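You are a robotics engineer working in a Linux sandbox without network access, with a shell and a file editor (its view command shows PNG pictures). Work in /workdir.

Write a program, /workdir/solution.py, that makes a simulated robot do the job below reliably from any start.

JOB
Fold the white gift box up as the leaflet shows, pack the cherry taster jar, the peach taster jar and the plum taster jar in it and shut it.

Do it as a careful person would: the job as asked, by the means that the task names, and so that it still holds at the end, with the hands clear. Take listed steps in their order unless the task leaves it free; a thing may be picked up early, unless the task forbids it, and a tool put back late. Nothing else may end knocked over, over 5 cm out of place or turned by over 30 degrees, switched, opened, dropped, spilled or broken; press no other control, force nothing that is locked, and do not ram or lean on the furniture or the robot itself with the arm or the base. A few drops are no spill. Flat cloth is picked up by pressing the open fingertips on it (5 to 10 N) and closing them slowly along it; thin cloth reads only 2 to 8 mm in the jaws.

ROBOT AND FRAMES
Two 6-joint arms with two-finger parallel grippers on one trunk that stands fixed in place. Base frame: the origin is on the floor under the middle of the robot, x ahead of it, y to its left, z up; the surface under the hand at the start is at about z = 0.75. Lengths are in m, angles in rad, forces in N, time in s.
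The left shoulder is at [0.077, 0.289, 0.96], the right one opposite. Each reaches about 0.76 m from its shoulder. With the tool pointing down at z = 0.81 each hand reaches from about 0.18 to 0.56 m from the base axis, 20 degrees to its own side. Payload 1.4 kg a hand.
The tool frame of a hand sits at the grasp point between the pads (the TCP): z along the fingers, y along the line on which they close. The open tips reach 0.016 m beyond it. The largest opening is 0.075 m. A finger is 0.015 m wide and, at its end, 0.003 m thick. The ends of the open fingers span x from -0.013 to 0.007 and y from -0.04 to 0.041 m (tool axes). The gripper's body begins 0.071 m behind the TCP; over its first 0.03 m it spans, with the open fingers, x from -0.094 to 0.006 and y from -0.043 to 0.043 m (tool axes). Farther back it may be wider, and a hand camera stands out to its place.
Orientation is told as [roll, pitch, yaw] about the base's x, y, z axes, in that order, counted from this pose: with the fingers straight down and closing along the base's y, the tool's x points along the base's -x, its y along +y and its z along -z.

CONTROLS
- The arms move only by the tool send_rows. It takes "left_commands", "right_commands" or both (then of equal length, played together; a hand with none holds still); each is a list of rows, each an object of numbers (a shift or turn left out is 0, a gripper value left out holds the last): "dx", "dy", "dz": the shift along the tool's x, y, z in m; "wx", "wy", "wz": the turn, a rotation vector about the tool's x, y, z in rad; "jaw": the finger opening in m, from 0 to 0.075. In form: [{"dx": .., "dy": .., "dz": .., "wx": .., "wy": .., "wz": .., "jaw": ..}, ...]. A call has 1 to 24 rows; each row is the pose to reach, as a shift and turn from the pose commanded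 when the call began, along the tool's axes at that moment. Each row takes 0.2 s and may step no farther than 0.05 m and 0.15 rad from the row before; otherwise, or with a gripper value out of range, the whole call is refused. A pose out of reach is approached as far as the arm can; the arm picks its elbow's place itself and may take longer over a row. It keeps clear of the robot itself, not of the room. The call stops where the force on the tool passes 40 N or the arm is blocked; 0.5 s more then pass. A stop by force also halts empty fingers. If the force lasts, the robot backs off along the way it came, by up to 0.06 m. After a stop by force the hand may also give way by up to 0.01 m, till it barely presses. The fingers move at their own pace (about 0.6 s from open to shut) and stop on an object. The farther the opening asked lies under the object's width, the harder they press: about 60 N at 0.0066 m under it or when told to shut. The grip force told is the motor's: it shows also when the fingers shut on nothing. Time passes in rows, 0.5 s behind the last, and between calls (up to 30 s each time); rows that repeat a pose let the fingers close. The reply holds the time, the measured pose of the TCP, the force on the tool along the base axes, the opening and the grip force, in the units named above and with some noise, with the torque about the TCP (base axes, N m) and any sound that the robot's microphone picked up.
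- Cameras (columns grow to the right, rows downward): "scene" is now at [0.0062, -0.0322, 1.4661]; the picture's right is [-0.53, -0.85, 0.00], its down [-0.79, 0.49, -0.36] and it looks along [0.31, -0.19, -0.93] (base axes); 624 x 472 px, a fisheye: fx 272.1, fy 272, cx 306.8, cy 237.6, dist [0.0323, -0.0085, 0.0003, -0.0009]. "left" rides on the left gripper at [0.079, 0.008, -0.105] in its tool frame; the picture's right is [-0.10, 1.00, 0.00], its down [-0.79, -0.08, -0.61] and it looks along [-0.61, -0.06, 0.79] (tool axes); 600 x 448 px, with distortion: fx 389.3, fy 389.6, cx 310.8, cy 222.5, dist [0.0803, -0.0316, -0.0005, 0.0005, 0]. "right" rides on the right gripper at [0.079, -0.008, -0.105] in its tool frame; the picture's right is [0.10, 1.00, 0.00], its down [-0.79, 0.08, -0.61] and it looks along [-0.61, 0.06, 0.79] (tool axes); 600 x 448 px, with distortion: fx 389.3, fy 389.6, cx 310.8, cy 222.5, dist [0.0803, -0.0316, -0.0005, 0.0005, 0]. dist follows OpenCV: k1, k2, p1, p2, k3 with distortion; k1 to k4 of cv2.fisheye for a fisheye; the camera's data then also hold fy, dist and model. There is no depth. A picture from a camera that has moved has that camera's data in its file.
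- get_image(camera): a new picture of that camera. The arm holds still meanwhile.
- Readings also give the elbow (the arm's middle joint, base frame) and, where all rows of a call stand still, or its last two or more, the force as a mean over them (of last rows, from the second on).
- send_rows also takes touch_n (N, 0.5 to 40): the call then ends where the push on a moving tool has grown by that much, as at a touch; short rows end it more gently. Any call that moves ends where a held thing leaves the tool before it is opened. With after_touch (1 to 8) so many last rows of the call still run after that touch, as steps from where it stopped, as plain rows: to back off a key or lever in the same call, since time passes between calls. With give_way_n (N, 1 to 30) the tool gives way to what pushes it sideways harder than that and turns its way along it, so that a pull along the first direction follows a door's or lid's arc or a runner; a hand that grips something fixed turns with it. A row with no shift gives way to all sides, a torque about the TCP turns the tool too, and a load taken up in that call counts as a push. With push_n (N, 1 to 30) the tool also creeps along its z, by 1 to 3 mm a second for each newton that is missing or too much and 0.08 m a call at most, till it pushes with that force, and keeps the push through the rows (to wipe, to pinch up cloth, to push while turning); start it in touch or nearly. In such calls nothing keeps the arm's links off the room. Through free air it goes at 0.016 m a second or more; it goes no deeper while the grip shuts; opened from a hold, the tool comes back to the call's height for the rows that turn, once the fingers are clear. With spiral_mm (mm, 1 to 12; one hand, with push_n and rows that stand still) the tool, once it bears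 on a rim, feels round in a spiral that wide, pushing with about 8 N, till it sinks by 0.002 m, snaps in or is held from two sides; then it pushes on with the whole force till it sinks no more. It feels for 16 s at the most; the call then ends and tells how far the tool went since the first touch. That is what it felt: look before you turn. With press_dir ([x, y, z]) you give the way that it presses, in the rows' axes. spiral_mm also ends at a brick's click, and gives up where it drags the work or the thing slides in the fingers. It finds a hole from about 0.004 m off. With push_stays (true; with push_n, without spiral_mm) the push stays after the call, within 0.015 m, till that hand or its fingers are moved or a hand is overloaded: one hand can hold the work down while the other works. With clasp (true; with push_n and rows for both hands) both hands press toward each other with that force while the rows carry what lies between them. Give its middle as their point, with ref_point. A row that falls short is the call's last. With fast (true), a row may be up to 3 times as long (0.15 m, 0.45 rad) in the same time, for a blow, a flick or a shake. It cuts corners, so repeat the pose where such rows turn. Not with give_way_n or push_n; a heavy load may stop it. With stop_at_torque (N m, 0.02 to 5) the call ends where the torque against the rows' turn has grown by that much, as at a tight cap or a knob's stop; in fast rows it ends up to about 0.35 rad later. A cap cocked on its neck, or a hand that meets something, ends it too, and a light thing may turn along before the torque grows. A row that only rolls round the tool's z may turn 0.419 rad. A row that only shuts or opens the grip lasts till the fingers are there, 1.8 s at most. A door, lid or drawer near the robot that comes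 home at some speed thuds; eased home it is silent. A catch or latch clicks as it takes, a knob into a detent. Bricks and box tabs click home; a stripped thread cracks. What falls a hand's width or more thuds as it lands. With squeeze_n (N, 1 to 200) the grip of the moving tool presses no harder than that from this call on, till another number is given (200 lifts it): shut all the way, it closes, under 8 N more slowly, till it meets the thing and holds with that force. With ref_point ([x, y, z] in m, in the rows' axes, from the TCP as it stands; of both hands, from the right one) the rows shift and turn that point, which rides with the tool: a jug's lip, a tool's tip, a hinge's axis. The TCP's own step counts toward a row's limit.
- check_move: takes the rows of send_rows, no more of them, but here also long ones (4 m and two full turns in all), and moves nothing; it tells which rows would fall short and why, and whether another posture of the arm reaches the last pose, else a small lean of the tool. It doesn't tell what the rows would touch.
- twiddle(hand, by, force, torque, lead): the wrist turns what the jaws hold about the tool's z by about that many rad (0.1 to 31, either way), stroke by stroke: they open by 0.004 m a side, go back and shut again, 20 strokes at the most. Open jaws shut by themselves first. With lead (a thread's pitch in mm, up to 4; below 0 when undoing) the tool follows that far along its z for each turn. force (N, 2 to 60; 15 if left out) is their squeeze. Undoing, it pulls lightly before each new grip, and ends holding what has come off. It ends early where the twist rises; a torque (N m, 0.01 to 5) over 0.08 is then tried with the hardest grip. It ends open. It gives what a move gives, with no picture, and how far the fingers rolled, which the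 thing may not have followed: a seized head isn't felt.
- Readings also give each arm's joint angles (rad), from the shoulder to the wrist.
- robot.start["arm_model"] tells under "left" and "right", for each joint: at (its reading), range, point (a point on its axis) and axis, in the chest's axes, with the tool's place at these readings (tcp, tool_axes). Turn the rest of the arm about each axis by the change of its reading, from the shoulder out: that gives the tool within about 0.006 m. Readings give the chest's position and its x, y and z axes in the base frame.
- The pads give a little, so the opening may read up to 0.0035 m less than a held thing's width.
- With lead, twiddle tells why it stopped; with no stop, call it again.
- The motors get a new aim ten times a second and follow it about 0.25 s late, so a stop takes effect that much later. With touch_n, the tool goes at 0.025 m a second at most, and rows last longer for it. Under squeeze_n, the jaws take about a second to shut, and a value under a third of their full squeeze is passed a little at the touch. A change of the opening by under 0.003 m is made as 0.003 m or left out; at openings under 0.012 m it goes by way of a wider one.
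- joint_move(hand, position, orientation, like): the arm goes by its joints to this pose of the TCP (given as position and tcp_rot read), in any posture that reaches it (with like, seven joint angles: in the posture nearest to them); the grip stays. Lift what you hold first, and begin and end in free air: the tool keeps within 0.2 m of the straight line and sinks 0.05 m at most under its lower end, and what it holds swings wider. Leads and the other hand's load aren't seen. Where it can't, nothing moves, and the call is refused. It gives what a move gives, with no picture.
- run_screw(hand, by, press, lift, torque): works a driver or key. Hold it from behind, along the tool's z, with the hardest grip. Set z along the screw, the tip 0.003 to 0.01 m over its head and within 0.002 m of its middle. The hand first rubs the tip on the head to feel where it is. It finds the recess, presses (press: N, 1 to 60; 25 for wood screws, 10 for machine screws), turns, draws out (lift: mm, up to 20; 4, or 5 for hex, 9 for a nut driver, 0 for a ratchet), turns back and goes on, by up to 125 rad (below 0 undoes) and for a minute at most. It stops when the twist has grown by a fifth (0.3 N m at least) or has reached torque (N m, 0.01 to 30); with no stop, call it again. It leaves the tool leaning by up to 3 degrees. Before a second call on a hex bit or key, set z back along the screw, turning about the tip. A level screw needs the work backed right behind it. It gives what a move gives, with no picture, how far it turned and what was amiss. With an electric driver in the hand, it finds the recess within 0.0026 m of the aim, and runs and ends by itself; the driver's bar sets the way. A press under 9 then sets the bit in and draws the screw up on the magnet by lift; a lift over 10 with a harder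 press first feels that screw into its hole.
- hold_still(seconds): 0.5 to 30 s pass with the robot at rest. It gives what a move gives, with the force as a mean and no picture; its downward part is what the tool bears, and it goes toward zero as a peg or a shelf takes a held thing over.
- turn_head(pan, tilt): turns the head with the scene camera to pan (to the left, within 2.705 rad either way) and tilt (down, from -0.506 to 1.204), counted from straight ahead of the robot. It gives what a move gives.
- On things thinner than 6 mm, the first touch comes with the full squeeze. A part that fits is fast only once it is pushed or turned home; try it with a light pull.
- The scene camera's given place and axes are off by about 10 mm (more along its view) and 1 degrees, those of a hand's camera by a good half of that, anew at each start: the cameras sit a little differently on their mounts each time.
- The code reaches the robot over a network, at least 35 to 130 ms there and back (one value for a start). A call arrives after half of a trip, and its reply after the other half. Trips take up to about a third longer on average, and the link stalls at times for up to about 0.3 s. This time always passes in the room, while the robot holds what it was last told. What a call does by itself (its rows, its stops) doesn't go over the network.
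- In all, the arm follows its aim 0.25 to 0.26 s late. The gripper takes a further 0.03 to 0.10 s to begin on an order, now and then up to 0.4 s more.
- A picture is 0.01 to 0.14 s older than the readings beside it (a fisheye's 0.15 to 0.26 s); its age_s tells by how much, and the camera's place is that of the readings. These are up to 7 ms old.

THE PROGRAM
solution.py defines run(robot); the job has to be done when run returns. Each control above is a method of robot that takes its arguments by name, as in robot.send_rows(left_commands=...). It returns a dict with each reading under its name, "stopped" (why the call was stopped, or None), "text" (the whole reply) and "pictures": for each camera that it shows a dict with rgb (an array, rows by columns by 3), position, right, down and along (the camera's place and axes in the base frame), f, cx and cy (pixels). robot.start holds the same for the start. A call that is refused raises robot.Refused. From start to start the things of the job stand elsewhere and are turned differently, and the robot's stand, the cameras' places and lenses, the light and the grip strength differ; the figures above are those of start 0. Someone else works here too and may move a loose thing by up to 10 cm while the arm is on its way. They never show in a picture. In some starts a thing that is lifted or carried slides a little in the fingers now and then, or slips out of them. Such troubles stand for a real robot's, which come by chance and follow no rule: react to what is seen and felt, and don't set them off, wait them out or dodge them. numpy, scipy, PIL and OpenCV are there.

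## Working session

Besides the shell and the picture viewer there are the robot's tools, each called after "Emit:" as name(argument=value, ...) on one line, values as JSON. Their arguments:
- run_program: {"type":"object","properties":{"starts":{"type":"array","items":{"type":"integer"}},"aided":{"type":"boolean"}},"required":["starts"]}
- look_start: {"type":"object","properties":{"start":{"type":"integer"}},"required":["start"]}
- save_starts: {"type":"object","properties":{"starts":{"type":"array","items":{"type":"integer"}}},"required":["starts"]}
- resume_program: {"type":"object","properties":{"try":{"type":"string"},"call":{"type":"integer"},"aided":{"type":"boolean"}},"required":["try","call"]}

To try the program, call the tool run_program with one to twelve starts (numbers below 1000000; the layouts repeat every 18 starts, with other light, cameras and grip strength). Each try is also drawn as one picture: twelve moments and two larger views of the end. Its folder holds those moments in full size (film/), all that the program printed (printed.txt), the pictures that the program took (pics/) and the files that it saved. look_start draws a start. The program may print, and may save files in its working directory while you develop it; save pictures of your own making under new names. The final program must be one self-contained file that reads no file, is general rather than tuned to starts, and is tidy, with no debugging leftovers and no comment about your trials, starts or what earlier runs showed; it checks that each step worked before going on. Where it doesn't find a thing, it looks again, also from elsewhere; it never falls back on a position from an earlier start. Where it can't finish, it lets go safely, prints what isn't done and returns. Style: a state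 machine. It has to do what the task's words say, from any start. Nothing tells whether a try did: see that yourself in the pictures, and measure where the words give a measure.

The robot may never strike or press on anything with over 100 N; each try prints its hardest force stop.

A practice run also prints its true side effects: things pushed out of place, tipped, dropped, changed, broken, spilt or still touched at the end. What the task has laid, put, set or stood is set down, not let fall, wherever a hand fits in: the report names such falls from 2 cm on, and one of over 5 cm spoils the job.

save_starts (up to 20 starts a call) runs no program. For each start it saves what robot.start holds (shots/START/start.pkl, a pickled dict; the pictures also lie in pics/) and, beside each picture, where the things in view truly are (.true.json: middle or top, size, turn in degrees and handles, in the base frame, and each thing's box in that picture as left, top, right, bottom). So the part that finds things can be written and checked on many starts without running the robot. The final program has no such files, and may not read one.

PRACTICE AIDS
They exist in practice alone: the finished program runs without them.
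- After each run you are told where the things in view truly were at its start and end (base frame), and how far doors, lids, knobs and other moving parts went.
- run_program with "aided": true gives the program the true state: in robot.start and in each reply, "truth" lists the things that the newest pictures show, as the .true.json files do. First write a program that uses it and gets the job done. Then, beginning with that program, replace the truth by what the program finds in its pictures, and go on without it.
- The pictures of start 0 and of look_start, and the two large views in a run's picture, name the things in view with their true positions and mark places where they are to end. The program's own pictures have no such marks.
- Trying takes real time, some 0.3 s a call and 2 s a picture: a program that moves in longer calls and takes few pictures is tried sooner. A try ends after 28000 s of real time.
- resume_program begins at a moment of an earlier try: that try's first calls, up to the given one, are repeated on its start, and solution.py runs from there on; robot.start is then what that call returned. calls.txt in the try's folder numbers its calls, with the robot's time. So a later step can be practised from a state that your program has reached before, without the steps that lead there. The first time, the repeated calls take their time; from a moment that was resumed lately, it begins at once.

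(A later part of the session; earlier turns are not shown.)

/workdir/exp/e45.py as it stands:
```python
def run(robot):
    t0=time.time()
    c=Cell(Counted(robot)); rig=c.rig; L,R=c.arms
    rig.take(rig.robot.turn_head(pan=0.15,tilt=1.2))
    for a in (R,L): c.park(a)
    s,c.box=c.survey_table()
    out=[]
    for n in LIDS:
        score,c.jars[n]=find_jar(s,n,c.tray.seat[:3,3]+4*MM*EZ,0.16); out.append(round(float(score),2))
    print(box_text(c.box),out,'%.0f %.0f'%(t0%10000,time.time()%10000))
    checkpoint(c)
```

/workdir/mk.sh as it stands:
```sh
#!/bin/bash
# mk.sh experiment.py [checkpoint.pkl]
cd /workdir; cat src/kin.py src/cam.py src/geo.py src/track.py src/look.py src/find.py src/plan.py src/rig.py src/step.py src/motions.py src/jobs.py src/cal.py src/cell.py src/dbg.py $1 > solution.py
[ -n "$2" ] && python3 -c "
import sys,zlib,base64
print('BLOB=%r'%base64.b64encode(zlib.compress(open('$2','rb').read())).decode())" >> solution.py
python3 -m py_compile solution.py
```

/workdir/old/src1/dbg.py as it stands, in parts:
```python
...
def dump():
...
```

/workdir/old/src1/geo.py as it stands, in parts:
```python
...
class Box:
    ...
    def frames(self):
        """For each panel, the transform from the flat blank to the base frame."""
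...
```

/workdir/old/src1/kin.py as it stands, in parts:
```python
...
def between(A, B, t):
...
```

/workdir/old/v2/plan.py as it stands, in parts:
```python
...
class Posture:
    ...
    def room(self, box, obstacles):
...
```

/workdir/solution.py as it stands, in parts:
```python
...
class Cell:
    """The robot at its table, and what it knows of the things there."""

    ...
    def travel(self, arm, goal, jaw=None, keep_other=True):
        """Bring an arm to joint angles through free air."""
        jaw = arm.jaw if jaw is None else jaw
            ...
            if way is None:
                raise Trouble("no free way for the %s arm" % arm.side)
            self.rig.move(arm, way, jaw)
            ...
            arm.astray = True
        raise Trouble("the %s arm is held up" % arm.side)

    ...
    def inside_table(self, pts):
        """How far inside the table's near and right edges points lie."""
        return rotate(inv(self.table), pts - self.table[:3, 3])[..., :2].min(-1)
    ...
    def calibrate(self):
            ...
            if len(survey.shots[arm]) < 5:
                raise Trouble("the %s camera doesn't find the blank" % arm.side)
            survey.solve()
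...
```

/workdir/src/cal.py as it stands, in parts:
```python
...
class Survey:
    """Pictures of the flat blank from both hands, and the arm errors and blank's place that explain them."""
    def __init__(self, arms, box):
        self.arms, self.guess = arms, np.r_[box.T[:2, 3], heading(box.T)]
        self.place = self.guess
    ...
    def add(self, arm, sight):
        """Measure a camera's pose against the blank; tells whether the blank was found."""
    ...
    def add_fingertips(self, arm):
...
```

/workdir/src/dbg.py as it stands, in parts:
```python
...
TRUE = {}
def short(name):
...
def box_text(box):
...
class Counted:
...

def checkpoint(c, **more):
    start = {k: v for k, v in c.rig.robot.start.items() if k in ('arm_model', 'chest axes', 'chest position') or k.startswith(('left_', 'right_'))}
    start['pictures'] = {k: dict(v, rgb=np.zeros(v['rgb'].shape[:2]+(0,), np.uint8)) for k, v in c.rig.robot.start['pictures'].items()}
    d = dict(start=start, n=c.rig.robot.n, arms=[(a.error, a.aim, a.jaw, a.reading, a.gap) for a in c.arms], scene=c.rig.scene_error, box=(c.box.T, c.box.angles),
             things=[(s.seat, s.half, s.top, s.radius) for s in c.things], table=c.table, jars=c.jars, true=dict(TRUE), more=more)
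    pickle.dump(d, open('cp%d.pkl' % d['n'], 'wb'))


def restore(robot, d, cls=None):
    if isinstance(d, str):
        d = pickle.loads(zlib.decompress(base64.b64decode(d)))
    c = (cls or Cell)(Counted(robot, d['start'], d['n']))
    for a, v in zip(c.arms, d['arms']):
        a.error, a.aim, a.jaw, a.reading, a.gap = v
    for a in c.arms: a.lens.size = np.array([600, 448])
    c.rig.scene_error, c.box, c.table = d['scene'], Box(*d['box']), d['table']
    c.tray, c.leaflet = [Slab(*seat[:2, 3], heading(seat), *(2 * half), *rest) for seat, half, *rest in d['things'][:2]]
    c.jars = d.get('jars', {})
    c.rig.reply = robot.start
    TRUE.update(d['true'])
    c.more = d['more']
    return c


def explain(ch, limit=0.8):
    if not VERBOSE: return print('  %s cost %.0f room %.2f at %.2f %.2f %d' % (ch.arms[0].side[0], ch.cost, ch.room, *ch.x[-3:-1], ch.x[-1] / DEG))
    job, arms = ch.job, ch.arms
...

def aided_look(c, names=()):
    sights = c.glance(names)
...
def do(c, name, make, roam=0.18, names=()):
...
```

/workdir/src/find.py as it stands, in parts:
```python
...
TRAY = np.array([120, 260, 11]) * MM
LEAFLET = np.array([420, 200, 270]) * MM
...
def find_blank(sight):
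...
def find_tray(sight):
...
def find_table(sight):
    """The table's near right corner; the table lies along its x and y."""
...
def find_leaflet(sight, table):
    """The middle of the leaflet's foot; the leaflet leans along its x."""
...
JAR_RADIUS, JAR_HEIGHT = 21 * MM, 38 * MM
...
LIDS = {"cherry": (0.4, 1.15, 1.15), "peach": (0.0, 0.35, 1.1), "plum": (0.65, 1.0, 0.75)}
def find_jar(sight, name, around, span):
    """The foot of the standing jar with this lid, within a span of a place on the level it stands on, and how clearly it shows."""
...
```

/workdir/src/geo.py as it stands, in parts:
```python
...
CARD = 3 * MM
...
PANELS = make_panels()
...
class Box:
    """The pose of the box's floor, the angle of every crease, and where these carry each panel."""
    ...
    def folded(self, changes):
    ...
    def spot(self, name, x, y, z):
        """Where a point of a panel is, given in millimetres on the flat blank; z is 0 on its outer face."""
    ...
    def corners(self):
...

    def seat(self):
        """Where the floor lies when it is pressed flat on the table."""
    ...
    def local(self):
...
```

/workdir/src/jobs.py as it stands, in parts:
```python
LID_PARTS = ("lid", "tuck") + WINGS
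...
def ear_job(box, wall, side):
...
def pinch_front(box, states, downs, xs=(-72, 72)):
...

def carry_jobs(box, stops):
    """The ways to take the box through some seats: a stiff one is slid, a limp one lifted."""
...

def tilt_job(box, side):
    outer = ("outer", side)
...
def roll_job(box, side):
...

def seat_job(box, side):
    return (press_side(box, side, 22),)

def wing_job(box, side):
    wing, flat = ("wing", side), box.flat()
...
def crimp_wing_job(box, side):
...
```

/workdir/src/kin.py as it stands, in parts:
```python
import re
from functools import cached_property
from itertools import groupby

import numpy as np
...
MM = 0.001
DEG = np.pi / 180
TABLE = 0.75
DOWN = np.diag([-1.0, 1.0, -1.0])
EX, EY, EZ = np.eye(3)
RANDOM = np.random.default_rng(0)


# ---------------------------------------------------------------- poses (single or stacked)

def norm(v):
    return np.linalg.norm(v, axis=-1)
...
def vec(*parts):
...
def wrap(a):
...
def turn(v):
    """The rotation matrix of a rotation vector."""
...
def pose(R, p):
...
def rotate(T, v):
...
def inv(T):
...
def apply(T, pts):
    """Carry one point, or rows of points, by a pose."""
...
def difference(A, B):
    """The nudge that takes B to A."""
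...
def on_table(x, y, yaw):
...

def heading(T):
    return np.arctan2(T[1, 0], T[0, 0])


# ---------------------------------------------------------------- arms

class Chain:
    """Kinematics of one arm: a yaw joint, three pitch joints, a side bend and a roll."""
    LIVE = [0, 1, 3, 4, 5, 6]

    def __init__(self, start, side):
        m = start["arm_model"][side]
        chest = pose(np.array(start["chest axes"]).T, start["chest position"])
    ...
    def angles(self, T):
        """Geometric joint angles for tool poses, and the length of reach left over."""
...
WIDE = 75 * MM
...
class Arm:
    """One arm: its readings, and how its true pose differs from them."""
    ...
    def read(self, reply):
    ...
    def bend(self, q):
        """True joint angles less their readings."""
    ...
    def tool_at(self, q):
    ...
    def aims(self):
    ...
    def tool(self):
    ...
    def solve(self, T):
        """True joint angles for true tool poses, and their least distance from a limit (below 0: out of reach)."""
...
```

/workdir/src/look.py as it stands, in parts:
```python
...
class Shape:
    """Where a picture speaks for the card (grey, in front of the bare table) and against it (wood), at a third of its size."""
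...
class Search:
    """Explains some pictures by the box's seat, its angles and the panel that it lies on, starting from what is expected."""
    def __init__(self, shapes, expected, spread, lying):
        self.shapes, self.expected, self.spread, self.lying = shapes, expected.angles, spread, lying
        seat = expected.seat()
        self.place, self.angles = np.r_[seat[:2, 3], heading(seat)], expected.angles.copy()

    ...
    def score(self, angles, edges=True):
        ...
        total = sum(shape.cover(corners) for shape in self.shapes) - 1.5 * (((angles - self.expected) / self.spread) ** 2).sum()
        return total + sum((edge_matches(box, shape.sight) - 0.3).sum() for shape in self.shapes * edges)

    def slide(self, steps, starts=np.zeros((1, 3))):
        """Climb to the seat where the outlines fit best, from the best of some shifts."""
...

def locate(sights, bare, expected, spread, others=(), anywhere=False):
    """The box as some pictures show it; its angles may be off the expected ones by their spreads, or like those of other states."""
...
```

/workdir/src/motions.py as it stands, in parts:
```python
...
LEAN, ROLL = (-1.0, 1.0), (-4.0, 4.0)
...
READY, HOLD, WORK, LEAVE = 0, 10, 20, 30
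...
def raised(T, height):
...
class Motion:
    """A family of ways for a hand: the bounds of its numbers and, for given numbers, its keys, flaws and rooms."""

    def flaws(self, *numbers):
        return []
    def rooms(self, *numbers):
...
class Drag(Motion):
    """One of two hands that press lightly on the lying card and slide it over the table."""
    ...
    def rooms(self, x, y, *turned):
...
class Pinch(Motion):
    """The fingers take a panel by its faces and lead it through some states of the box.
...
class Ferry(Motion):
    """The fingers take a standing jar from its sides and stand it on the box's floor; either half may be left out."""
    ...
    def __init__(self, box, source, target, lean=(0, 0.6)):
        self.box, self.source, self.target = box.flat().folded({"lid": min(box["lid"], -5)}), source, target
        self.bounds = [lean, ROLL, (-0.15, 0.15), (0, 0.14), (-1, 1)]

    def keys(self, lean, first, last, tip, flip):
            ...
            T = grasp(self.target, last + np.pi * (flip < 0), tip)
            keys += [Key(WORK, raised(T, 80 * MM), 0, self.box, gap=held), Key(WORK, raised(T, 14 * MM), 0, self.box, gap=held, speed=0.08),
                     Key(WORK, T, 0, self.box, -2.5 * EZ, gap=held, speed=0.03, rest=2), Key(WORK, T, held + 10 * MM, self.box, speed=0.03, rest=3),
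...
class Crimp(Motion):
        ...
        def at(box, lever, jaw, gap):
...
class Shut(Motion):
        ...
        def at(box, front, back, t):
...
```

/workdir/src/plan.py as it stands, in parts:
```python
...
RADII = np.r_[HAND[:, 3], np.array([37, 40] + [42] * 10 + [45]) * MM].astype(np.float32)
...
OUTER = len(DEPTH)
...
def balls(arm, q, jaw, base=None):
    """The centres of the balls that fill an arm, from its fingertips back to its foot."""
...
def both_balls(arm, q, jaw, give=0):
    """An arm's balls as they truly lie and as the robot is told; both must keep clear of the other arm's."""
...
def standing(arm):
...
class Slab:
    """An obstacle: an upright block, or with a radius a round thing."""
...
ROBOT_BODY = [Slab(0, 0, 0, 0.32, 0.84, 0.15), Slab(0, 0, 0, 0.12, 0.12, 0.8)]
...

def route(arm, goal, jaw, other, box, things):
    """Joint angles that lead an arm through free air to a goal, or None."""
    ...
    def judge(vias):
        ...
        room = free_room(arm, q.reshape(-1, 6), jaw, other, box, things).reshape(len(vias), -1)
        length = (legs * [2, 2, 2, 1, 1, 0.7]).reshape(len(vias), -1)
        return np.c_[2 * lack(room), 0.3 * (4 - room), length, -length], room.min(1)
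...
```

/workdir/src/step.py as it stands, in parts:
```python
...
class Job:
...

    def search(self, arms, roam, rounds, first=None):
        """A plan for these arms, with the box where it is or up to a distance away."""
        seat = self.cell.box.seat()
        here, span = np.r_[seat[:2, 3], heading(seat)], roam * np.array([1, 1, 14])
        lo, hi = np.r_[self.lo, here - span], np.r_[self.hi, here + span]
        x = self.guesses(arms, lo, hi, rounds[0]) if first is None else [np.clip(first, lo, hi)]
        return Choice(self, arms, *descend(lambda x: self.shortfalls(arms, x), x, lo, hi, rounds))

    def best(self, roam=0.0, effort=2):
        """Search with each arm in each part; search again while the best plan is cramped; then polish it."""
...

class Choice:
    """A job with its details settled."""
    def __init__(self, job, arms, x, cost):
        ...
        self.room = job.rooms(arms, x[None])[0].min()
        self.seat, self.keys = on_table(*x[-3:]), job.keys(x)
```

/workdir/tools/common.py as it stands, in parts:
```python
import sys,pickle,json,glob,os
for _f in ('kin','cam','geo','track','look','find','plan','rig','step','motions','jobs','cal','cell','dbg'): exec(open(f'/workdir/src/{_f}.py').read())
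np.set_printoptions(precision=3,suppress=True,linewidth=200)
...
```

```bash
cd /workdir; grep -c STOPPED runs/0{47,48,56,58,59,64,70,71}*/printed.txt; grep -h -o "stopped[^|]*\|out of reach[^|]*" runs/0{47,48,56,58,59,64,70,71}*/printed.txt | cut -c1-200 | head
python3 - <<'E'
exec(open('tools/edit.py').read())
edit('geo.py','''    def seat(self):''','''    def rim(self):
        """Points along all panels' outlines, those at the floor's corners first."""
        return np.vstack([self.corners()[0], rotate(self.frames[EDGE_PANEL[::5]], vec(*EDGE_POINT[::5].T, 0)) + self.frames[EDGE_PANEL[::5], :3, 3]])

    def seat(self):''')
edit('look.py','- 0.3).sum()','- 0.35).sum()')
edit('step.py','''    def search(self, arms, roam, rounds, first=None):
        """A plan for these arms, with the box where it is or up to a distance away."""
        seat = self.cell.box.seat()
        here, span = np.r_[seat[:2, 3], heading(seat)], roam * np.array([1, 1, 14])
        lo, hi = np.r_[self.lo, here - span], np.r_[self.hi, here + span]
''','''    def search(self, arms, place, span, rounds, first=None):
        """A plan for these arms, with the box's seat within a span of a place."""
        lo, hi = np.r_[self.lo, place - span], np.r_[self.hi, place + span]
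''')
cut('step.py','    def best(self','class Choice','''    def best(self, places=None, span=np.zeros(3), effort=2):
        """Search at each place with each arm in each part; search again while the best plan is cramped; then polish it."""
        rounds, arms = [5] * 3 + [3] * 3 + [1] * 3, self.cell.arms
        orders = [order for order in (arms, arms[::-1]) if all(arm.laden == m.laden for arm, m in zip(order, self.motions))]
        trials = [(order, np.array(place), span) for order in orders for place in places or [place_of(self.cell.box.seat())]]
        if not trials:
            raise Trouble("no hand is free")
        found = [self.search(*trial, rounds) for trial in trials]
        for _ in range(effort):
            first = min(found, key=lambda choice: choice.cost)
            for i in np.argsort([choice.cost for choice in found])[:2]:
                if first.room < 1 and found[i].cost < 4 * first.cost + 50:
                    found[i] = min(found[i], self.search(*trials[i], rounds), key=lambda choice: choice.cost)
        i = np.argmin([choice.cost for choice in found])
        return self.search(*trials[i], [1] * 8, found[i].x)


''')
edit('kin.py','''def heading(T):
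    return np.arctan2(T[1, 0], T[0, 0])
''','''def heading(T):
    return np.arctan2(T[1, 0], T[0, 0])


def place_of(seat):
    return np.r_[seat[:2, 3], heading(seat)]


def apart(A, B):
    """How far two seats differ, taken at a hand's length from their middle."""
    return norm(A[:2, 3] - B[:2, 3]) + 0.12 * abs(wrap(heading(A) - heading(B)))
''','''RANDOM = np.random.default_rng(0)
''','''RANDOM = np.random.default_rng(0)


class Trouble(Exception):
    """Something could not be carried out as planned."""
''','import re\n','import re\nfrom collections import Counter\nfrom enum import Enum, auto\n')
edit('look.py','''        seat = expected.seat()
        self.place, self.angles = np.r_[seat[:2, 3], heading(seat)], expected.angles.copy()''','''        self.place, self.angles = place_of(expected.seat()), expected.angles''')
edit('cal.py','arms, np.r_[box.T[:2, 3], heading(box.T)]','arms, place_of(box.T)')
edit('motions.py','''for given numbers, its keys, flaws and rooms."""
''','''for given numbers, its keys, flaws and rooms."""
    laden = False
''','''        self.bounds = [lean, ROLL, (-0.15''','''        self.laden = source is None
        self.bounds = [lean, ROLL, (-0.15''',
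'''Key(WORK, raised(T, 14 * MM), 0, self.box, gap=held, speed=0.08),''','''Key(WORK, raised(T, 18 * MM), 0, self.box, gap=held, speed=0.08),
                     Key(WORK, raised(T, MM), 0, self.box, gap=held, speed=0.03),''')
cut('jobs.py','def carry_jobs','def tilt_job','''def move_job(box, stops):
    """Take the box through some seats: a flat one is dragged, a limp one lifted, a stiff one slid."""
    flat = box.flat()
    if box["back"] < 35:
        return Drag(box, stops), Drag(box, stops)
    if min(box["outer", 1], box["outer", -1]) > 80:
        return pinch_front(box, [flat.at(stop) for stop in stops], [0.5] * len(stops))
    states = [flat.at(raised(stop, 28 * MM)) for stop in stops]
    if box["front"] < 60:
        states = [(state, 0 * EZ, None, 0) for state in states] + [(flat.at(stops[-1]), -EZ, None, 0)]
        return (Pinch(box, LID_PARTS, (-110, 110), (150, 250), (-np.pi, 0), states),)
    states += [flat.at(stops[-1]).folded({"front": a}) for a in (90, 86)]
    return pinch_front(box, states, [0] * len(stops) + [1.5, 1.5])


''')
cut('jobs.py','def seat_job','def wing_job','')
cut('look.py','def locate(',None,'''def shifts(*spans):
    """A grid of shifts in x, y and yaw."""
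    return vec(*np.meshgrid(*(np.arange(-span, span + 1e-6, step) for span, step in zip(spans, (0.05, 0.05, 0.3))))).reshape(-1, 3)


def locate(shapes, expected, spread, others=(), anywhere=False):
    """The box as some pictures show it; its angles may be off the expected ones by their spreads, or like those of other states."""
    starts = shifts(0.2, 0.2, 3) if anywhere else shifts(0.05, 0.05, 0.6)
    searches = [Search(shapes, expected, spread, lying) for lying in ("floor", "back")[:1 + (expected["back"] < 60)]]
    best = max(searches, key=lambda search: search.run([expected, *others], starts))
    return fit(best.box(), [shape.sight for shape in shapes], [0.02, 0.02, 0.02, 0.005, 0.005, 0.002], np.minimum(spread, 4 * DEG),
               [np.repeat([0.004, 0.001], 3)] * len(shapes), (8, 5, 3, 2))


def displaced(shapes, box):
    """The box at another seat, if its outline fits some pictures clearly better there; else None."""
    search = Search(shapes, box, np.ones(len(PANELS)), "back" if box.T[2, 2] < np.cos(3 * DEG) else "floor")
    before = search.score(box.angles, False)
    search.slide(np.array([24, 12, 6, 3]) * MM, shifts(0.1, 0.1, 0.6))
    after = search.score(box.angles, False)
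    return search.box() if after > before + 15 + 0.06 * abs(after) and apart(on_table(*search.place), box.seat()) > 8 * MM else None
''')
E
cat > src/cell.py <<'E'


# ---------------------------------------------------------------- the robot at its table

JOINT_WEIGHTS = np.array([2, 2, 2, 1, 1, 0.7])


class Cell:
    """The robot at its table, and what it knows of the things there."""

    def __init__(self, robot):
        self.rig = Rig(robot)
        self.arms = self.rig.arms
        self.box = Box(on_table(0.4, 0.15, 0))
        self.table = self.tray = self.leaflet = self.wanted = None
        self.jars = {}

    @property
    def things(self):
        """What the hands and the box must keep clear of."""
        jars = [Slab(*foot[:2], 0, 0, 0, foot[2] - TABLE + JAR_HEIGHT, JAR_RADIUS) for name, foot in self.jars.items() if name != self.wanted]
        return [thing for thing in (self.tray, self.leaflet) if thing] + jars

    def inside_table(self, pts):
        """How far inside the table's near and right edges points lie."""
        return rotate(inv(self.table), pts - self.table[:3, 3])[..., :2].min(-1)

    def bare(self, pts):
        """Which points at the table's level are sure to be on the table and before the leaflet."""
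        before_leaflet = apply(self.leaflet.back, pts)[:, 0] < -self.leaflet.half[0] - 0.01
        return (self.inside_table(pts) > 0.01) & before_leaflet & (norm(pts[:, :2]) < 0.9)

    def seat_room(self, seats):
        """The room that the box would have on some seats, from other things and from the table's edge."""
        pts = apply(seats, self.box.local().rim())
        return np.concatenate([gap_among(pts, ROBOT_BODY + self.things) / (15 * MM), self.inside_table(pts[..., :4, :]) / (20 * MM)], -1)

    def seat_lack(self, seats):
        """What speaks against seats for the box: their distance and their lack of room."""
        now = self.box.seat()
        away = np.c_[seats[:, :2, 3] - now[:2, 3], 0.05 * (seats[:, :2, 0] - now[:2, 0])] / 0.12
        return np.c_[away, -away, lack(self.seat_room(seats))]

    def stops_toward(self, goal, share):
        """Seats, told from the present one, that lead the box part of the way to a goal and round what lies between."""
        seat = self.box.seat()
        places = [place_of(seat)]
        way = share * np.r_[goal[:2, 3] - seat[:2, 3], wrap(heading(goal) - heading(seat))]
        detours = vec(*np.mgrid[-0.09:0.091:0.015, -0.09:0.091:0.015], 0).reshape(-1, 3)
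        for t in np.linspace(0, 1, 4 + int(abs(way[2])))[1:]:
            options = places[0] + t * way + detours
            passed = places[-1] + np.linspace(0.25, 1, 4)[:, None, None] * (options - places[-1])
            cost = cost_of(lack(self.seat_room(on_table(*np.moveaxis(passed, -1, 0))))).sum(0) + (norm(detours) / 0.01) ** 2
            places.append(options[cost.argmin()] if t < 1 or share < 1 else places[0] + way)
        return list(inv(seat) @ on_table(*np.transpose(places)))

    def plan_move(self, goal):
        """A plan that takes the box to a seat, or as far toward it as the hands can at once."""
        spin = abs(wrap(heading(goal) - heading(self.box.seat())))
        for share in np.array([1, 0.5, 0.25]) / max(1, spin / (1.0 if self.box["back"] < 35 else 2.2)):
            choice = Job(self, *move_job(self.box, self.stops_toward(goal, share))).best()
            if choice.room > 0.4:
                return choice
        raise Trouble("the box can't be moved")

    # Moving

    def travel(self, arm, goal, jaw=None, keep_other=True):
        """Bring an arm to joint angles through free air."""
        jaw = arm.jaw if jaw is None else jaw
        for _ in range(3):
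            self.rig.settle(arm)
            if abs(arm.aims[:6] + arm.bend(goal) - goal).max() < 1e-3 and arm.jaw == jaw:
                return
            way = route(arm, goal, max(jaw, arm.gap), self.rig.other(arm), self.box, self.things)
            if way is None and not keep_other:
                self.park(self.rig.other(arm))
                return self.travel(arm, goal, jaw)
            if way is None:
                raise Trouble("no free way for the %s arm" % arm.side)
            self.rig.move(arm, way, jaw)
            if abs(arm.q - goal).max() < 0.04:
                return
            arm.astray = True
        raise Trouble("the %s arm is held up" % arm.side)

    def park(self, arm):
        side = np.sign(arm.chain.point[0, 1])
        self.travel(arm, arm.solve(pose(turn(side * 0.6 * EZ) @ DOWN, [0.25, side * 0.43, TABLE + 0.24]))[0])

    def back_out(self, arm, jaw):
        """Let go where the hand is, and draw it back along its fingers as far as the arm reaches."""
        q, leeway = arm.solve(backed(arm.tool, np.linspace(0, 70 * MM, 8)))
        jaw = 0 if arm.laden else max(jaw, arm.gap)
        self.rig.move(arm, arm.q, jaw, rest=3)
        self.rig.move(arm, q[:max(1, int(np.cumprod(leeway > 0).sum()))], jaw, speed=0.08)

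    def joints(self, choice):
        return [arm.solve(self.box.seat() @ np.array([key.T for key in keys]))[0] for arm, keys in zip(choice.arms, choice.keys)]

    def approach(self, choice):
        """Bring the hand that begins a plan to its first key; gives its arm."""
        joints, (first, second) = self.joints(choice), choice.arms
        if len(joints) == 1 or room_between(both_balls(first, joints[0], WIDE), standing(second)).min() < 1.5:
            self.park(second)
        hand = min(moments(choice.keys)[0])
        self.travel(choice.arms[hand], joints[hand][0], choice.keys[hand][0].jaw, keep_other=False)
        return choice.arms[hand]

    def perform(self, choice):
        """Play a plan's keys; after a stop the hands let go and back out."""
        seat, joints, begun = self.box.seat(), self.joints(choice), []

        def manner(moment):
            hand, i = min(moment.items())
            pace = choice.keys[hand][i].pace
            return list(moment), pace, i == 0, i * bool(pace["rest"])

        try:
            for (hands, pace, arriving, _), group in groupby(moments(choice.keys), manner):
                group, motions = list(group), {}
                for hand in hands:
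                    arm, steps = choice.arms[hand], [moment[hand] for moment in group]
                    keys = [choice.keys[hand][i] for i in steps]
                    if arriving:
                        self.travel(arm, joints[hand][0], keys[0].jaw)
                        begun.append(hand)
                    else:
                        motions[arm] = joints[hand][steps], [key.jaw for key in keys], np.array([key.load(seat) for key in keys])
                if motions and not self.rig.move_together(motions, **pace) and self.rig.reply["stopped"]:
                    raise Trouble("a move was stopped: %s" % self.rig.reply["stopped"])
                if keys[-1].box:
                    self.box = keys[-1].box.at(seat @ keys[-1].box.T)
        except Trouble:
            for hand in sorted(begun, reverse=True):
                self.back_out(choice.arms[hand], choice.keys[hand][-1].jaw)
            raise

    # Looking

    def clear_postures(self, arm, targets, distance):
        """Postures in free air from which a hand's camera points at one of some targets."""
        q = viewpoints(arm, targets, distance, len(targets))
        side = np.sign(arm.chain.point[0, 1]) * (balls(arm, q, arm.jaw)[:, :OUTER, 1] - targets[:, 1].mean())
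        q = q[np.argsort(side.min(1) < -0.05, kind="stable")[:max(30, min(200, (side.min(1) > -0.05).sum()))]]
        q = q[free_room(arm, q, arm.jaw, self.rig.other(arm), self.box, self.things).min(1) > 4]
        return q[np.argsort(norm((q - arm.q) * JOINT_WEIGHTS) + RANDOM.random(len(q)))]

    def viewpoint(self, arm, names):
        """A posture from which a hand's camera shows much of the box, and of some panels above all; or None."""
        targets = self.box.spot("floor", 0, 15, 30) + 0.02 * RANDOM.normal(size=(4000, 3))
        q = self.clear_postures(arm, targets, (0.28, 0.38))[:40]
        fingers = Sight(arm.lens, arm.tool @ arm.mount, np.c_[balls(arm, arm.q, arm.gap), RADII])
        weights = np.array([3 if p.name in names else 0.5 for p in PANELS])
        worth = lambda q: weights @ np.sqrt(np.bincount(edge_rows(self.box, fingers, arm.tool_at(q) @ arm.mount)[0], minlength=len(PANELS)))
        return max(q, key=worth, default=None)

    def shapes(self, arms):
        """Pictures from some hands and from the head, ready for finding the box."""
        return [Shape(self.rig.sight(arm), self.bare) for arm in arms + [None]]

    def glance(self, names):
        """Bring the free hands to where they see the box well, and take pictures."""
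        looking = []
        for arm in sorted(self.arms, key=lambda arm: -arm.tool[2, 3]):
            goal = None if arm.laden else self.viewpoint(arm, names)
            if goal is None:
                self.park(arm)
            else:
                self.travel(arm, goal, keep_other=False if not looking else True)
                looking.append(arm)
        return self.shapes(looking)

    def box_moved(self, shapes):
        """Whether some pictures show the box away from where it was; then that is where it is taken to be."""
        box = displaced(shapes, self.box)
        self.box = box or self.box
        return box is not None

    def level_at(self, p):
        """The point under p on the table, on the tray or on the box's floor."""
        within = lambda seat, half: (abs(apply(inv(seat), p)[:2]) < half).all()
        height = 4 * MM * within(self.tray.seat, self.tray.half) or CARD * within(self.box.seat(), [0.09, 0.05])
        return np.r_[p[:2], TABLE + height]

    def survey_table(self):
        """Find the table's edges, the leaflet, the tray and the jars in a picture of the scene camera; gives the picture."""
        for arm in self.arms[::-1]:
            self.park(arm)
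        sight = self.rig.sight()
        self.table, (share, tray) = find_table(sight)[1], find_tray(sight)
        if share < 0.3:
            raise Trouble("the tray isn't in view")
        foot = find_leaflet(sight, self.table)[1]
        self.tray = Slab(*tray[:2, 3], heading(tray), *TRAY[:2], TRAY[2])
        self.leaflet = Slab(*apply(foot, [LEAFLET[1] / 2, 0, 0])[:2], heading(foot), *LEAFLET[[1, 0, 2]])
        self.jars = {name: find_jar(sight, name, self.level_at(tray[:3, 3]), 0.16)[1] for name in LIDS}
        return sight

    def calibrate(self):
        """Learn the arms' and cameras' errors from pictures of the flat blank."""
        survey = Survey(self.arms, self.box)
        for arm in self.arms:
            arm.error = Arm.USUAL.copy()
            target = apply(self.box.T, RANDOM.uniform([-0.1, -0.03, 0], [0.1, 0.12, 0], (5000, 3)))
            q = viewpoints(arm, target, (0.24, 0.33), len(target))
            q = q[free_room(arm, q, WIDE, self.rig.other(arm), self.box, self.things).min(1) > 4]
            if len(q) < 14:
                raise Trouble("the %s camera can't be brought over the blank" % arm.side)
            chosen = [q[norm(q - np.median(q, 0)).argmin()]]
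            while len(chosen) < 14:
                chosen.append(q[norm((q[:, None] - chosen) * JOINT_WEIGHTS).min(1).argmax()])
            for goal in chosen:
                self.travel(arm, goal, WIDE)
                if survey.add(arm, self.rig.sight(arm)) and len(survey.shots[arm]) in (1, 3):
                    survey.solve()
                if len(survey.shots[arm]) == 9:
                    break
            if len(survey.shots[arm]) < 5:
                raise Trouble("the %s camera doesn't find the blank" % arm.side)
            survey.solve()
            survey.add_fingertips(arm)
            self.park(arm)
        self.misfit, sight = survey.solve(), self.rig.sight()
        if apart(find_blank(sight)[1], self.box.T) > 15 * MM:
            raise Trouble("the blank was moved while it was measured")
        self.box = survey.box
        result = fit(self.box, [sight], np.zeros(6), np.zeros(len(PANELS)), [np.repeat([0.02, 0.015], 3)], (12, 8, 4, 3, 2))
        self.rig.scene_error = difference(result.cameras[0], sight.view.T)
E
cat > src/main.py <<'E'


# ---------------------------------------------------------------- the job, step by step

class Step:
    """A piece of folding: when it is due, how it is done, the angles that it should leave, and seats that suit both arms."""

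    def __init__(self, title, due, job, outcome, seats, tries=4):
        self.title, self.due, self.job, self.outcome, self.tries = title, due, job, outcome, tries
        self.seats = [(x, y, yaw * DEG) for x, y, yaw in seats]


def side_wall(side, angles):
    return dict(zip([(name, side) for name in ("outer", "top", "inner")], angles))


def rolled(box, side):
    return box["outer", side] > 78 and box["top", side] + box["inner", side] > 155


def eared(box):
    return max(box[name, side] for name in ("front ear", "back ear") for side in (1, -1)) > 40


SIDES = {1: "right", -1: "left"}
EAR_SEATS = {1: [(0.36, 0.14, -72), (0.35, 0.05, 87)], -1: [(0.35, 0.0, -124), (0.48, 0.12, 72)]}
ROLL_SEATS = {1: [(0.38, 0.09, -85)], -1: [(0.40, -0.03, -88)]}
LID_SEATS = [(0.41, 0.02, -97), (0.39, 0.05, -122)]
JAR_SEATS = [(0.40, 0.03, -128 * DEG), (0.40, 0.05, -55 * DEG)]


def ear_step(wall, side):
    ear = (wall + " ear", side)
    return Step("fold the %s %s in" % (SIDES[side], ear[0]), lambda box: box[ear] < 76 and not rolled(box, side),
                lambda box: ear_job(box, wall, side), {ear: 88}, EAR_SEATS[side])


def tilt_step(side):
    return Step("raise the %s side wall" % SIDES[side], lambda box: box["outer", side] < 14,
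                lambda box: tilt_job(box, side), {("outer", side): 21}, EAR_SEATS[side])


def roll_step(side):
    return Step("roll the %s side wall over" % SIDES[side], lambda box: not rolled(box, side),
                lambda box: roll_job(box, side), side_wall(side, (90, 88, 92)), ROLL_SEATS[side], tries=7)


def wing_step(side):
    return Step("fold the %s wing" % SIDES[side], lambda box: box["lid"] < 40 and box["wing", side] < 52,
                lambda box: wing_job(box, side), {("wing", side): 67}, LID_SEATS)


def crimp_step(side):
    return Step("crease the %s wing" % SIDES[side], lambda box: box["lid"] < 40 and box["wing", side] < 84,
                lambda box: crimp_wing_job(box, side), {("wing", side): 88}, LID_SEATS)


FOLDING = [
    Step("lift the floor off the table", lambda box: box["front"] < 14 and box["back"] < 5, pry_job, {"back": 8}, [(0.40, 0.08, 12)], tries=6),
    Step("raise the front wall", lambda box: box["front"] < 14, raise_front_job, {"front": 25}, [(0.40, 0.08, 12)], tries=5),
    Step("raise the back wall", lambda box: box["back"] < 35, raise_back_job, {"back": 48}, [(0.41, 0.04, 33)]),
    Step("crease the front wall", lambda box: box["front"] < (60 if eared(box) else 80), crease_front_job,
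         {"front": 87, ("front ear", 1): -14, ("front ear", -1): -14}, [(0.41, 0.06, 20)]),
    Step("crease the back wall", lambda box: box["back"] < (55 if eared(box) else 76), crease_back_job,
         {"back": 85, ("back ear", 1): -7, ("back ear", -1): -7}, [(0.43, 0.12, -12), (0.50, 0.09, 56)]),
    *[ear_step(wall, side) for side in SIDES for wall in ("front", "back")],
    *map(tilt_step, SIDES), *map(roll_step, SIDES)]

SHUTTING = [
    *map(wing_step, SIDES),
    Step("fold the tuck", lambda box: box["lid"] < 40 and box["tuck"] < 28, tuck_job, {"tuck": 39}, [(0.46, 0.0, -90), (0.40, 0.03, -122)]),
    Step("crease the tuck", lambda box: box["lid"] < 40 and box["tuck"] < 58, crimp_tuck_job, {"tuck": 70}, LID_SEATS),
    *map(crimp_step, SIDES),
    Step("shut the lid", lambda box: box["lid"] < 85, shut_job, {"lid": 90, "tuck": 89, ("wing", 1): 89, ("wing", -1): 89}, LID_SEATS)]


class State(Enum):
    SURVEY = auto()
    CALIBRATE = auto()
    INSPECT = auto()
    PLAN = auto()
    RESEAT = auto()
    FOLD = auto()
    SEEK_JAR = auto()
    PICK_JAR = auto()
    PLACE_JAR = auto()
    RECOVER = auto()
    FINISH = auto()
    END = auto()


class Packer(Cell):
    """The state machine: each state is a method that does one thing and names the next state."""

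    def __init__(self, robot):
        super().__init__(robot)
        self.calibrated, self.packed, self.counts = False, {}, Counter()
        self.step = self.choice = self.goal = self.pickup = None
        self.loose, self.others = (), []

    def run(self, state=State.SURVEY):
        while state is not State.END:
            try:
                state = getattr(self, "on_" + state.name.lower())()
            except (Trouble, self.rig.robot.Refused) as trouble:
                print("%s: %s" % (state.name.lower(), trouble))
                self.counts["troubles"] += 1
                state = State.END if state is State.FINISH else State.RECOVER if self.counts["troubles"] < 25 else State.FINISH
        print("Not done: " + "; ".join(self.left()) if self.left() else "The box is folded, packed and shut.")

    def left(self):
        """What is still to do."""
        due = lambda steps: [step.title for step in steps if step.due(self.box)]
        return due(FOLDING) + ["pack the %s jar" % name for name in LIDS if name not in self.packed] + due(SHUTTING)

    def worn_out(self, what, most):
        self.counts[what] += 1
        return self.counts[what] > most

    def on_survey(self):
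        self.rig.scene_error = np.zeros(6)
        self.rig.take(self.rig.robot.turn_head(pan=0.15 + 0.25 * (self.counts["surveys"] % 3 - 1) * bool(self.counts["surveys"]), tilt=1.2))
        if self.worn_out("surveys", 5):
            return State.FINISH
        share, seat = find_blank(self.survey_table())
        self.box = Box(seat)
        return State.CALIBRATE if share > 0.4 else State.SURVEY

    def on_calibrate(self):
        self.calibrate()
        self.survey_table()
        self.calibrated = True
        return State.PLAN

    def spreads(self, wide):
        """How far each crease may be from what is expected of it."""
        box = self.box
        spread = {p.name: 8 if abs(box[p.name]) > 3 or wide else 2.5 for p in PANELS[1:]}
        spread["lid"] = 6 if box["back"] > 30 else 2.5
        for side in SIDES:
            if rolled(box, side) and not wide:
                spread.update({name: 1.5 for name in ("front", "back", ("front ear", side), ("back ear", side), *side_wall(side, "abc"))})
        spread.update({name: 30 for name in self.loose})
        return np.r_[1e-3, list(spread.values())] * DEG

    def on_inspect(self):
        """Look at the box, from new places, until the pictures agree on its state."""
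        self.box_moved(self.shapes([]))
        lost = False
        for attempt in range(5):
            expected = self.box
            result = locate(self.glance(self.loose), expected, self.spreads(attempt > 2), self.others, lost)
            lost = not result or result.share < 0.45
            if not lost:
                self.box = result.box
                if result.share > 0.6 - 0.03 * attempt and apart(result.box.seat(), expected.seat()) < 45 * MM:
                    self.loose, self.others = (), []
                    return State.PLAN
        raise Trouble("the box can't be made out")

    def slot(self):
        """Where on the box's floor the next jar goes: as far to the left as the wings and the other jars allow."""
        slots = vec(np.arange(-49, 57)[:, None], [-4, 8, 20], 3).transpose(1, 0, 2).reshape(-1, 3) * MM
        gaps = np.min([norm(slots - foot) for foot in self.packed.values()] + [np.ones(len(slots))], 0)
        return slots[np.argmax(np.minimum(gaps, 48 * MM))]

    def on_plan(self):
        """Find the next piece of work and a way to do it, where the box is or on a better seat."""
        self.wanted, self.step = None, next((step for step in FOLDING + SHUTTING if step.due(self.box)), None)
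        if self.step not in FOLDING and len(self.packed) < len(LIDS):
            self.wanted = title = next(name for name in LIDS if name not in self.packed)
            if any(arm.laden for arm in self.arms):
                motions, state = [Ferry(self.box, None, self.slot(), (self.pickup.x[0],) * 2)], State.PLACE_JAR
            else:
                motions, state = [Ferry(self.box, self.jars[title], self.slot())], State.PICK_JAR
            seats = JAR_SEATS
        elif self.step:
            title, motions, seats, state = self.step.title, self.step.job(self.box), self.step.seats, State.FOLD
        else:
            return State.FINISH
        job = Job(self, *motions)
        self.choice = job.best()
        if not self.choice.good and self.counts["moves", title] < 7:
            far = job.best(seats, np.array([0.08, 0.1, 0.45]))
            if not far.good:
                far = min(far, job.best([(0.4, 0.12, yaw) for yaw in (-2.4, -0.8, 0.8, 2.4)], np.array([0.14, 0.18, 0.9])), key=lambda choice: choice.cost)
            if far.cost < 0.7 * self.choice.cost and far.room > min(self.choice.room, 0.4):
                self.counts["moves", title] += 1
                self.goal = far.seat
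                return State.RESEAT
        if self.choice.room < 0:
            raise Trouble("no way to " + title)
        return state

    def on_reseat(self):
        self.wanted = None
        choice = self.plan_move(self.goal)
        if not self.box_moved(self.shapes([self.approach(choice)])):
            self.perform(choice)
        return State.INSPECT

    def on_fold(self):
        step = self.step
        if self.box_moved(self.shapes([self.approach(self.choice)])):
            return State.FINISH if self.worn_out("false starts", 15) else State.INSPECT
        if self.worn_out(step, step.tries):
            return State.FINISH
        before = self.box
        self.loose, self.others = list(step.outcome), [before] + part_way(before, step.outcome)
        try:
            self.perform(self.choice)
        finally:
            self.box = before.folded(step.outcome)
        return State.INSPECT

    def see_jar(self, sight, around, span, least=0.45):
        """Whether a picture shows the wanted jar near a place; then its foot is noted."""
        score, foot = find_jar(sight, self.wanted, self.level_at(around), span)
        if score > least:
            self.jars[self.wanted] = find_jar(sight, self.wanted, self.level_at(foot), 0.04)[1]
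        return score > least

    def in_box(self):
        """Count the wanted jar as packed if it was last seen standing in the box."""
        foot = apply(inv(self.box.seat()), self.jars[self.wanted])
        if (abs(foot[:2]) < [0.075, 0.04]).all():
            self.packed[self.wanted] = foot
            del self.jars[self.wanted]
        return self.wanted in self.packed

    def on_seek_jar(self):
        """Look for the wanted jar all over the table, and then from close by at the likely places."""
        if self.worn_out(("searches", self.wanted), 6):
            return State.FINISH
        for arm in self.arms:
            self.park(arm)
        last, sight = self.jars[self.wanted], self.rig.sight()
        self.see_jar(sight, last, 0.14) or self.see_jar(sight, vec(0.43, -0.03, 0), 0.36, 0.3)
        for place in (self.jars[self.wanted], self.box.T[:3, 3], last, (last + self.box.T[:3, 3]) / 2):
            arm = self.arms[int(place[1] < 0.1)]
            q = self.clear_postures(arm, place + 0.02 * RANDOM.normal(size=(4000, 3)), (0.25, 0.33))
            if len(q):
                self.travel(arm, min(q, key=lambda q: rotate(arm.tool_at(q) @ arm.mount, GAZE_IN_PICTURE)[2]), keep_other=False)
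                if self.see_jar(self.rig.sight(arm), place, 0.14):
                    self.in_box()
                    return State.INSPECT
        return State.SEEK_JAR

    def on_pick_jar(self):
        choice, planned = self.choice, self.jars[self.wanted]
        arm = self.approach(choice)
        if not self.see_jar(self.rig.sight(arm), planned, 0.06):
            return State.SEEK_JAR
        if self.worn_out(("picks", self.wanted), 8):
            return State.FINISH
        if norm(self.jars[self.wanted] - planned) > 15 * MM:
            return State.PLAN
        self.pickup = Choice(Job(self, Ferry(self.box, self.jars[self.wanted], None)), choice.arms, choice.x, choice.cost)
        self.perform(self.pickup)
        arm.laden = holds_jar(arm)
        return State.PLAN if arm.laden else State.SEEK_JAR

    def on_place_jar(self):
        choice, slot = self.choice, self.slot()
        arm = self.approach(choice)
        arm.laden = holds_jar(arm)
        if not arm.laden:
            return State.SEEK_JAR
        shapes = self.shapes([arm])
        if self.box_moved(shapes):
            return State.FINISH if self.worn_out("false starts", 15) else State.INSPECT
        held = apply(arm.tool @ inv(choice.keys[0][3].T), slot)
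        score, seen = find_jar(shapes[0].sight, self.wanted, held, 0.035)
        off = np.clip(rotate(inv(self.box.seat()), seen - held)[0], -8 * MM, 8 * MM) * (score > 0.45)
        self.perform(Choice(Job(self, Ferry(self.box, None, slot - off * EX)), choice.arms, choice.x, choice.cost))
        arm.laden = False
        return State.PLAN if self.see_jar(self.rig.sight(arm), apply(self.box.seat(), slot), 0.05) and self.in_box() else State.SEEK_JAR

    def on_recover(self):
        """Get the hands out of whatever went wrong, and look again."""
        for arm in sorted(self.arms, key=lambda arm: -arm.tool[2, 3]):
            arm.laden = arm.laden and holds_jar(arm)
            try:
                self.park(arm)
            except Trouble:
                self.back_out(arm, arm.jaw)
        return State.INSPECT if self.calibrated else State.SURVEY

    def on_finish(self):
        """Put back a jar that is still held, and take the hands away."""
        for arm in self.arms:
            if arm.laden:
                keys = Job(self, Ferry(self.box, self.jars[self.wanted], None)).keys(np.r_[self.pickup.x[:-3], 0, 0, 0])[0][::-1]
                q = arm.solve(on_table(0, 0, 0) @ np.array([key.T for key in keys]))[0]
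                self.travel(arm, q[0], keep_other=False)
                for goal, key in zip(q[1:], keys[1:]):
                    self.rig.move(arm, goal, key.jaw, speed=0.05, rest=4)
                arm.laden = False
        for arm in sorted(self.arms, key=lambda arm: -arm.tool[2, 3]):
            self.park(arm)
        return State.END


GAZE_IN_PICTURE = EZ


def holds_jar(arm):
    return 33 * MM < arm.gap < 48 * MM


def part_way(box, outcome):
    """States in which a step may leave a side flap that it didn't get home."""
    sides = [name[1] for name in outcome if name[0] == "inner"]
    curls = [(0, 0), (15, 15), (28, 38), (41, 63), (60, 70), (95, 65)]
    return [box.folded(side_wall(side, (outer, *curl))) for side in sides for outer in range(10, 91, 10) for curl in curls]


def run(robot):
    Packer(robot).run()
E
sed -i 's#src/cell.py src/dbg.py#src/cell.py src/main.py src/dbg.py#' mk.sh; sed -i "s/'cell','dbg'/'cell','main','dbg'/" tools/common.py
python3 - <<'E'
exec(open('/workdir/tools/edit.py').read())
edit('step.py','''        self.seat, self.keys = on_table(*x[-3:]), job.keys(x)''','''        self.seat, self.keys = on_table(*x[-3:]), job.keys(x)
        self.good = self.room > 0.5 and cost < 40''')
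edit('plan.py','length = (legs * [2, 2, 2, 1, 1, 0.7])','length = (legs * JOINT_WEIGHTS)','''def route(''','''JOINT_WEIGHTS = np.array([2, 2, 2, 1, 1, 0.7])


def route(''')
edit('cell.py','''JOINT_WEIGHTS = np.array([2, 2, 2, 1, 1, 0.7])


''','','keep_other=False if not looking else True','keep_other=bool(looking)')
cut('dbg.py','def checkpoint','def explain','''def checkpoint(c, **more):
    start = {k: v for k, v in c.rig.robot.start.items() if k in ('arm_model', 'chest axes', 'chest position') or k.startswith(('left_', 'right_'))}
    start['pictures'] = {k: dict(v, rgb=np.zeros(v['rgb'].shape[:2]+(0,), np.uint8)) for k, v in c.rig.robot.start['pictures'].items()}
    d = dict(start=start, n=c.rig.robot.n, arms=[(a.error, a.aim, a.jaw, a.reading, a.gap) for a in c.arms], scene=c.rig.scene_error, box=(c.box.T, c.box.angles),
             things=[(s.seat, s.half, s.top, s.radius) for s in c.things], table=c.table, jars=c.jars, true=dict(TRUE), more=more, packed=getattr(c, 'packed', {}))
    pickle.dump(d, open('cp%d.pkl' % d['n'], 'wb'))


def restore(robot, d, cls=None):
    if isinstance(d, str):
        d = pickle.loads(zlib.decompress(base64.b64decode(d)))
    c = (cls or Packer)(Counted(robot, d['start'], d['n']))
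    for a, v in zip(c.arms, d['arms']):
        a.error, a.aim, a.jaw, a.reading, a.gap = v
    for a in c.arms: a.lens.size, a.lens.rgb = np.array([600, 448]), np.zeros((448, 600, 3), np.uint8)
    c.rig.scene_error, c.box, c.table = d['scene'], Box(*d['box']), d['table']
    c.tray, c.leaflet = [Slab(*seat[:2, 3], heading(seat), *(2 * half), *rest) for seat, half, *rest in d['things'][:2]]
    c.jars, c.packed, c.calibrated = d.get('jars', {}), d.get('packed', {}), True
    if c.jars: c.tray.top = TRAY[2]
    c.rig.reply = robot.start
    TRUE.update(d['true'])
    c.more = d['more']
    return c


''')
cut('dbg.py','def aided_look',None,'')
E
cat > tools/ideal.py <<'E'
# the state machine with ideal outcomes, for seats and reach
exec(open('/workdir/tools/common.py').read())
class Ideal(Packer):
    def on_inspect(self):
        b=self.box; lying='back' if 2<b['back']<35 else 'floor'
        f=Box(np.eye(4),b.angles).flat(lying); self.box=f.at(b.seat()@f.T)
        if self.real:
            for arm in sorted(self.arms,key=lambda arm:-arm.tool[2,3]):
                g=None if arm.laden else self.viewpoint(arm,self.loose)
                if g is None: self.park(arm); self.log.append('noview')
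                else: self.travel(arm,g,keep_other=False)
        return State.PLAN
    def shapes(self,arms): return None
    def box_moved(self,s): return False
    def approach(self,ch):
        if self.real: return Packer.approach(self,ch)
        return ch.arms[0]
    def park(self,arm):
        if self.real: Packer.park(self,arm)
    def perform(self,ch):
        if self.real: return Packer.perform(self,ch)
        seat=self.box.seat()
        for k in ch.keys[0]:
            if k.box: self.box=k.box.at(seat@k.box.T)
    def on_fold(self):
        ch=self.choice; self.log.append('%s%s:%s%.0f/%.1f'%('!'*(not ch.good),'+'.join(short(k) for k in list(self.step.outcome)[:1]),ch.arms[0].side[0],ch.cost,ch.room))
        if not ch.good and VERBOSE: explain(ch)
        return Packer.on_fold(self)
    def plan_move(self,goal):
        ch=Packer.plan_move(self,goal); end=self.box.seat()@[k.box for k in ch.keys[0] if k.box][-1].T
        st=np.array([self.box.seat()@k.box.seat() for k in ch.keys[0] if k.box]); room=self.seat_room(st).min()
        self.log.append('>(%.2f,%.2f,%d)%s%s'%(*end[:2,3],heading(end)/DEG,'~'*int(apart(end,goal)>0.01),'' if room>0.5 else 'ROOM%.1f'%room)); return ch
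    def on_pick_jar(self):
        ch=self.choice; self.log.append('%sjar:%s%.0f/%.1f'%('!'*(not ch.good),ch.arms[0].side[0],ch.cost,ch.room))
        if not ch.good and VERBOSE: explain(ch)
        self.packed[self.wanted]=self.slot(); del self.jars[self.wanted]; return State.PLAN
    def worn_out(self,w,m): return Packer.worn_out(self,w,m)
def layout(s,real=False):
    f=sorted(glob.glob(f'/workdir/runs/07[23]_start{s}/cp*.pkl'))[0]
    c=cell_from(f,Ideal); c.real=real; c.log=[]; return c
if __name__=='__main__' and len(sys.argv)>1:
    VERBOSE=int(os.environ.get('V',0))
    for s in map(int,sys.argv[1:]):
        c=layout(s,bool(os.environ.get('REAL'))); t=time.time(); c.counts['troubles']=22; c.run(State.PLAN)
        print('== %d %.0fs moves %d sim %.0f:'%(s,time.time()-t,sum(x[0]=='>' for x in c.log),c.rig.robot.robot.clock),' '.join(c.log),flush=True)
E
./mk.sh exp/e45.py; python3 - <<'E'
s=open('/workdir/exp/e45.py').read()
open('/workdir/exp/e45.py','w').write('''def run(robot):
    c=Packer(Counted(robot)); print(c.on_survey(),box_text(c.box),c.jars); checkpoint(c)
''')
E
./mk.sh exp/e45.py; export OMP_NUM_THREADS=1; (timeout 560 python3 tools/ideal.py 2 > /tmp/i0 2>&1 & timeout 560 python3 tools/ideal.py 11 > /tmp/i1 2>&1; wait); cat /tmp/i0 /tmp/i1
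```

```text
runs/047_start2/printed.txt:0
runs/048_start2/printed.txt:0
runs/056_start2/printed.txt:0
runs/058_start2/printed.txt:0
runs/059_start2/printed.txt:0
runs/064_start2/printed.txt:0
runs/070_start2/printed.txt:0
runs/071_start2/printed.txt:0
The box is folded, packed and shut.
== 2 203s moves 12 sim 0: >(0.40,0.17,-7)~ B:l2/0.6 F:l2/0.9 >(0.40,0.08,23) B:r2/1.1 F:l1/1.1 >(0.44,0.09,-11) B:l1/1.1 >(0.38,0.11,-54) rfe:l10/1.0 >(0.36,0.08,71)~ rbe:r11/0.8 lfe:l11/1.0 >(0.39,0.02,-162)~ >(0.30,0.03,-101) lbe:r14/0.8 >(0.30,0.05,-91) rO:r0/1.6 lO:l0/1.7 >(0.36,0.12,-69) rO:l7/0.8 >(0.40,-0.04,-80) lO:r10/0.7 >(0.40,-0.04,-112) jar:r2/0.9 jar:r2/0.9 jar:r3/0.9 rW:l4/0.8 >(0.39,-0.04,-93) lW:r2/1.2 TK:l0/1.3 TK:r1/1.5 rW:l16/0.6 lW:r12/1.0 L:r2/1.5
plan: no way to roll the left side wall over
The box is folded, packed and shut.
== 11 276s moves 10 sim 0: B:l5/0.6 >(0.40,0.17,-7) F:l2/0.9 >(0.39,0.07,31) B:r2/1.2 F:l11/0.9 >(0.41,0.18,1) B:l1/1.1 >(0.28,0.13,77) rfe:r12/1.2 >(0.28,0.12,75) rbe:r20/0.6 lfe:l12/0.9 >(0.40,0.22,97) lbe:l12/0.8 rO:l0/1.6 >(0.40,0.22,68) lO:l0/1.6 >(0.39,0.19,-57) rO:l7/0.8 >(0.40,0.05,-85) !lO:r17/0.4 jar:r9/0.8 jar:r8/0.8 jar:l6/0.8 rW:l3/1.2 lW:r3/1.1 TK:r2/1.0 TK:l2/1.6 rW:l13/1.0 >(0.34,0.06,-104) lW:r10/1.4 L:r1/1.5
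```

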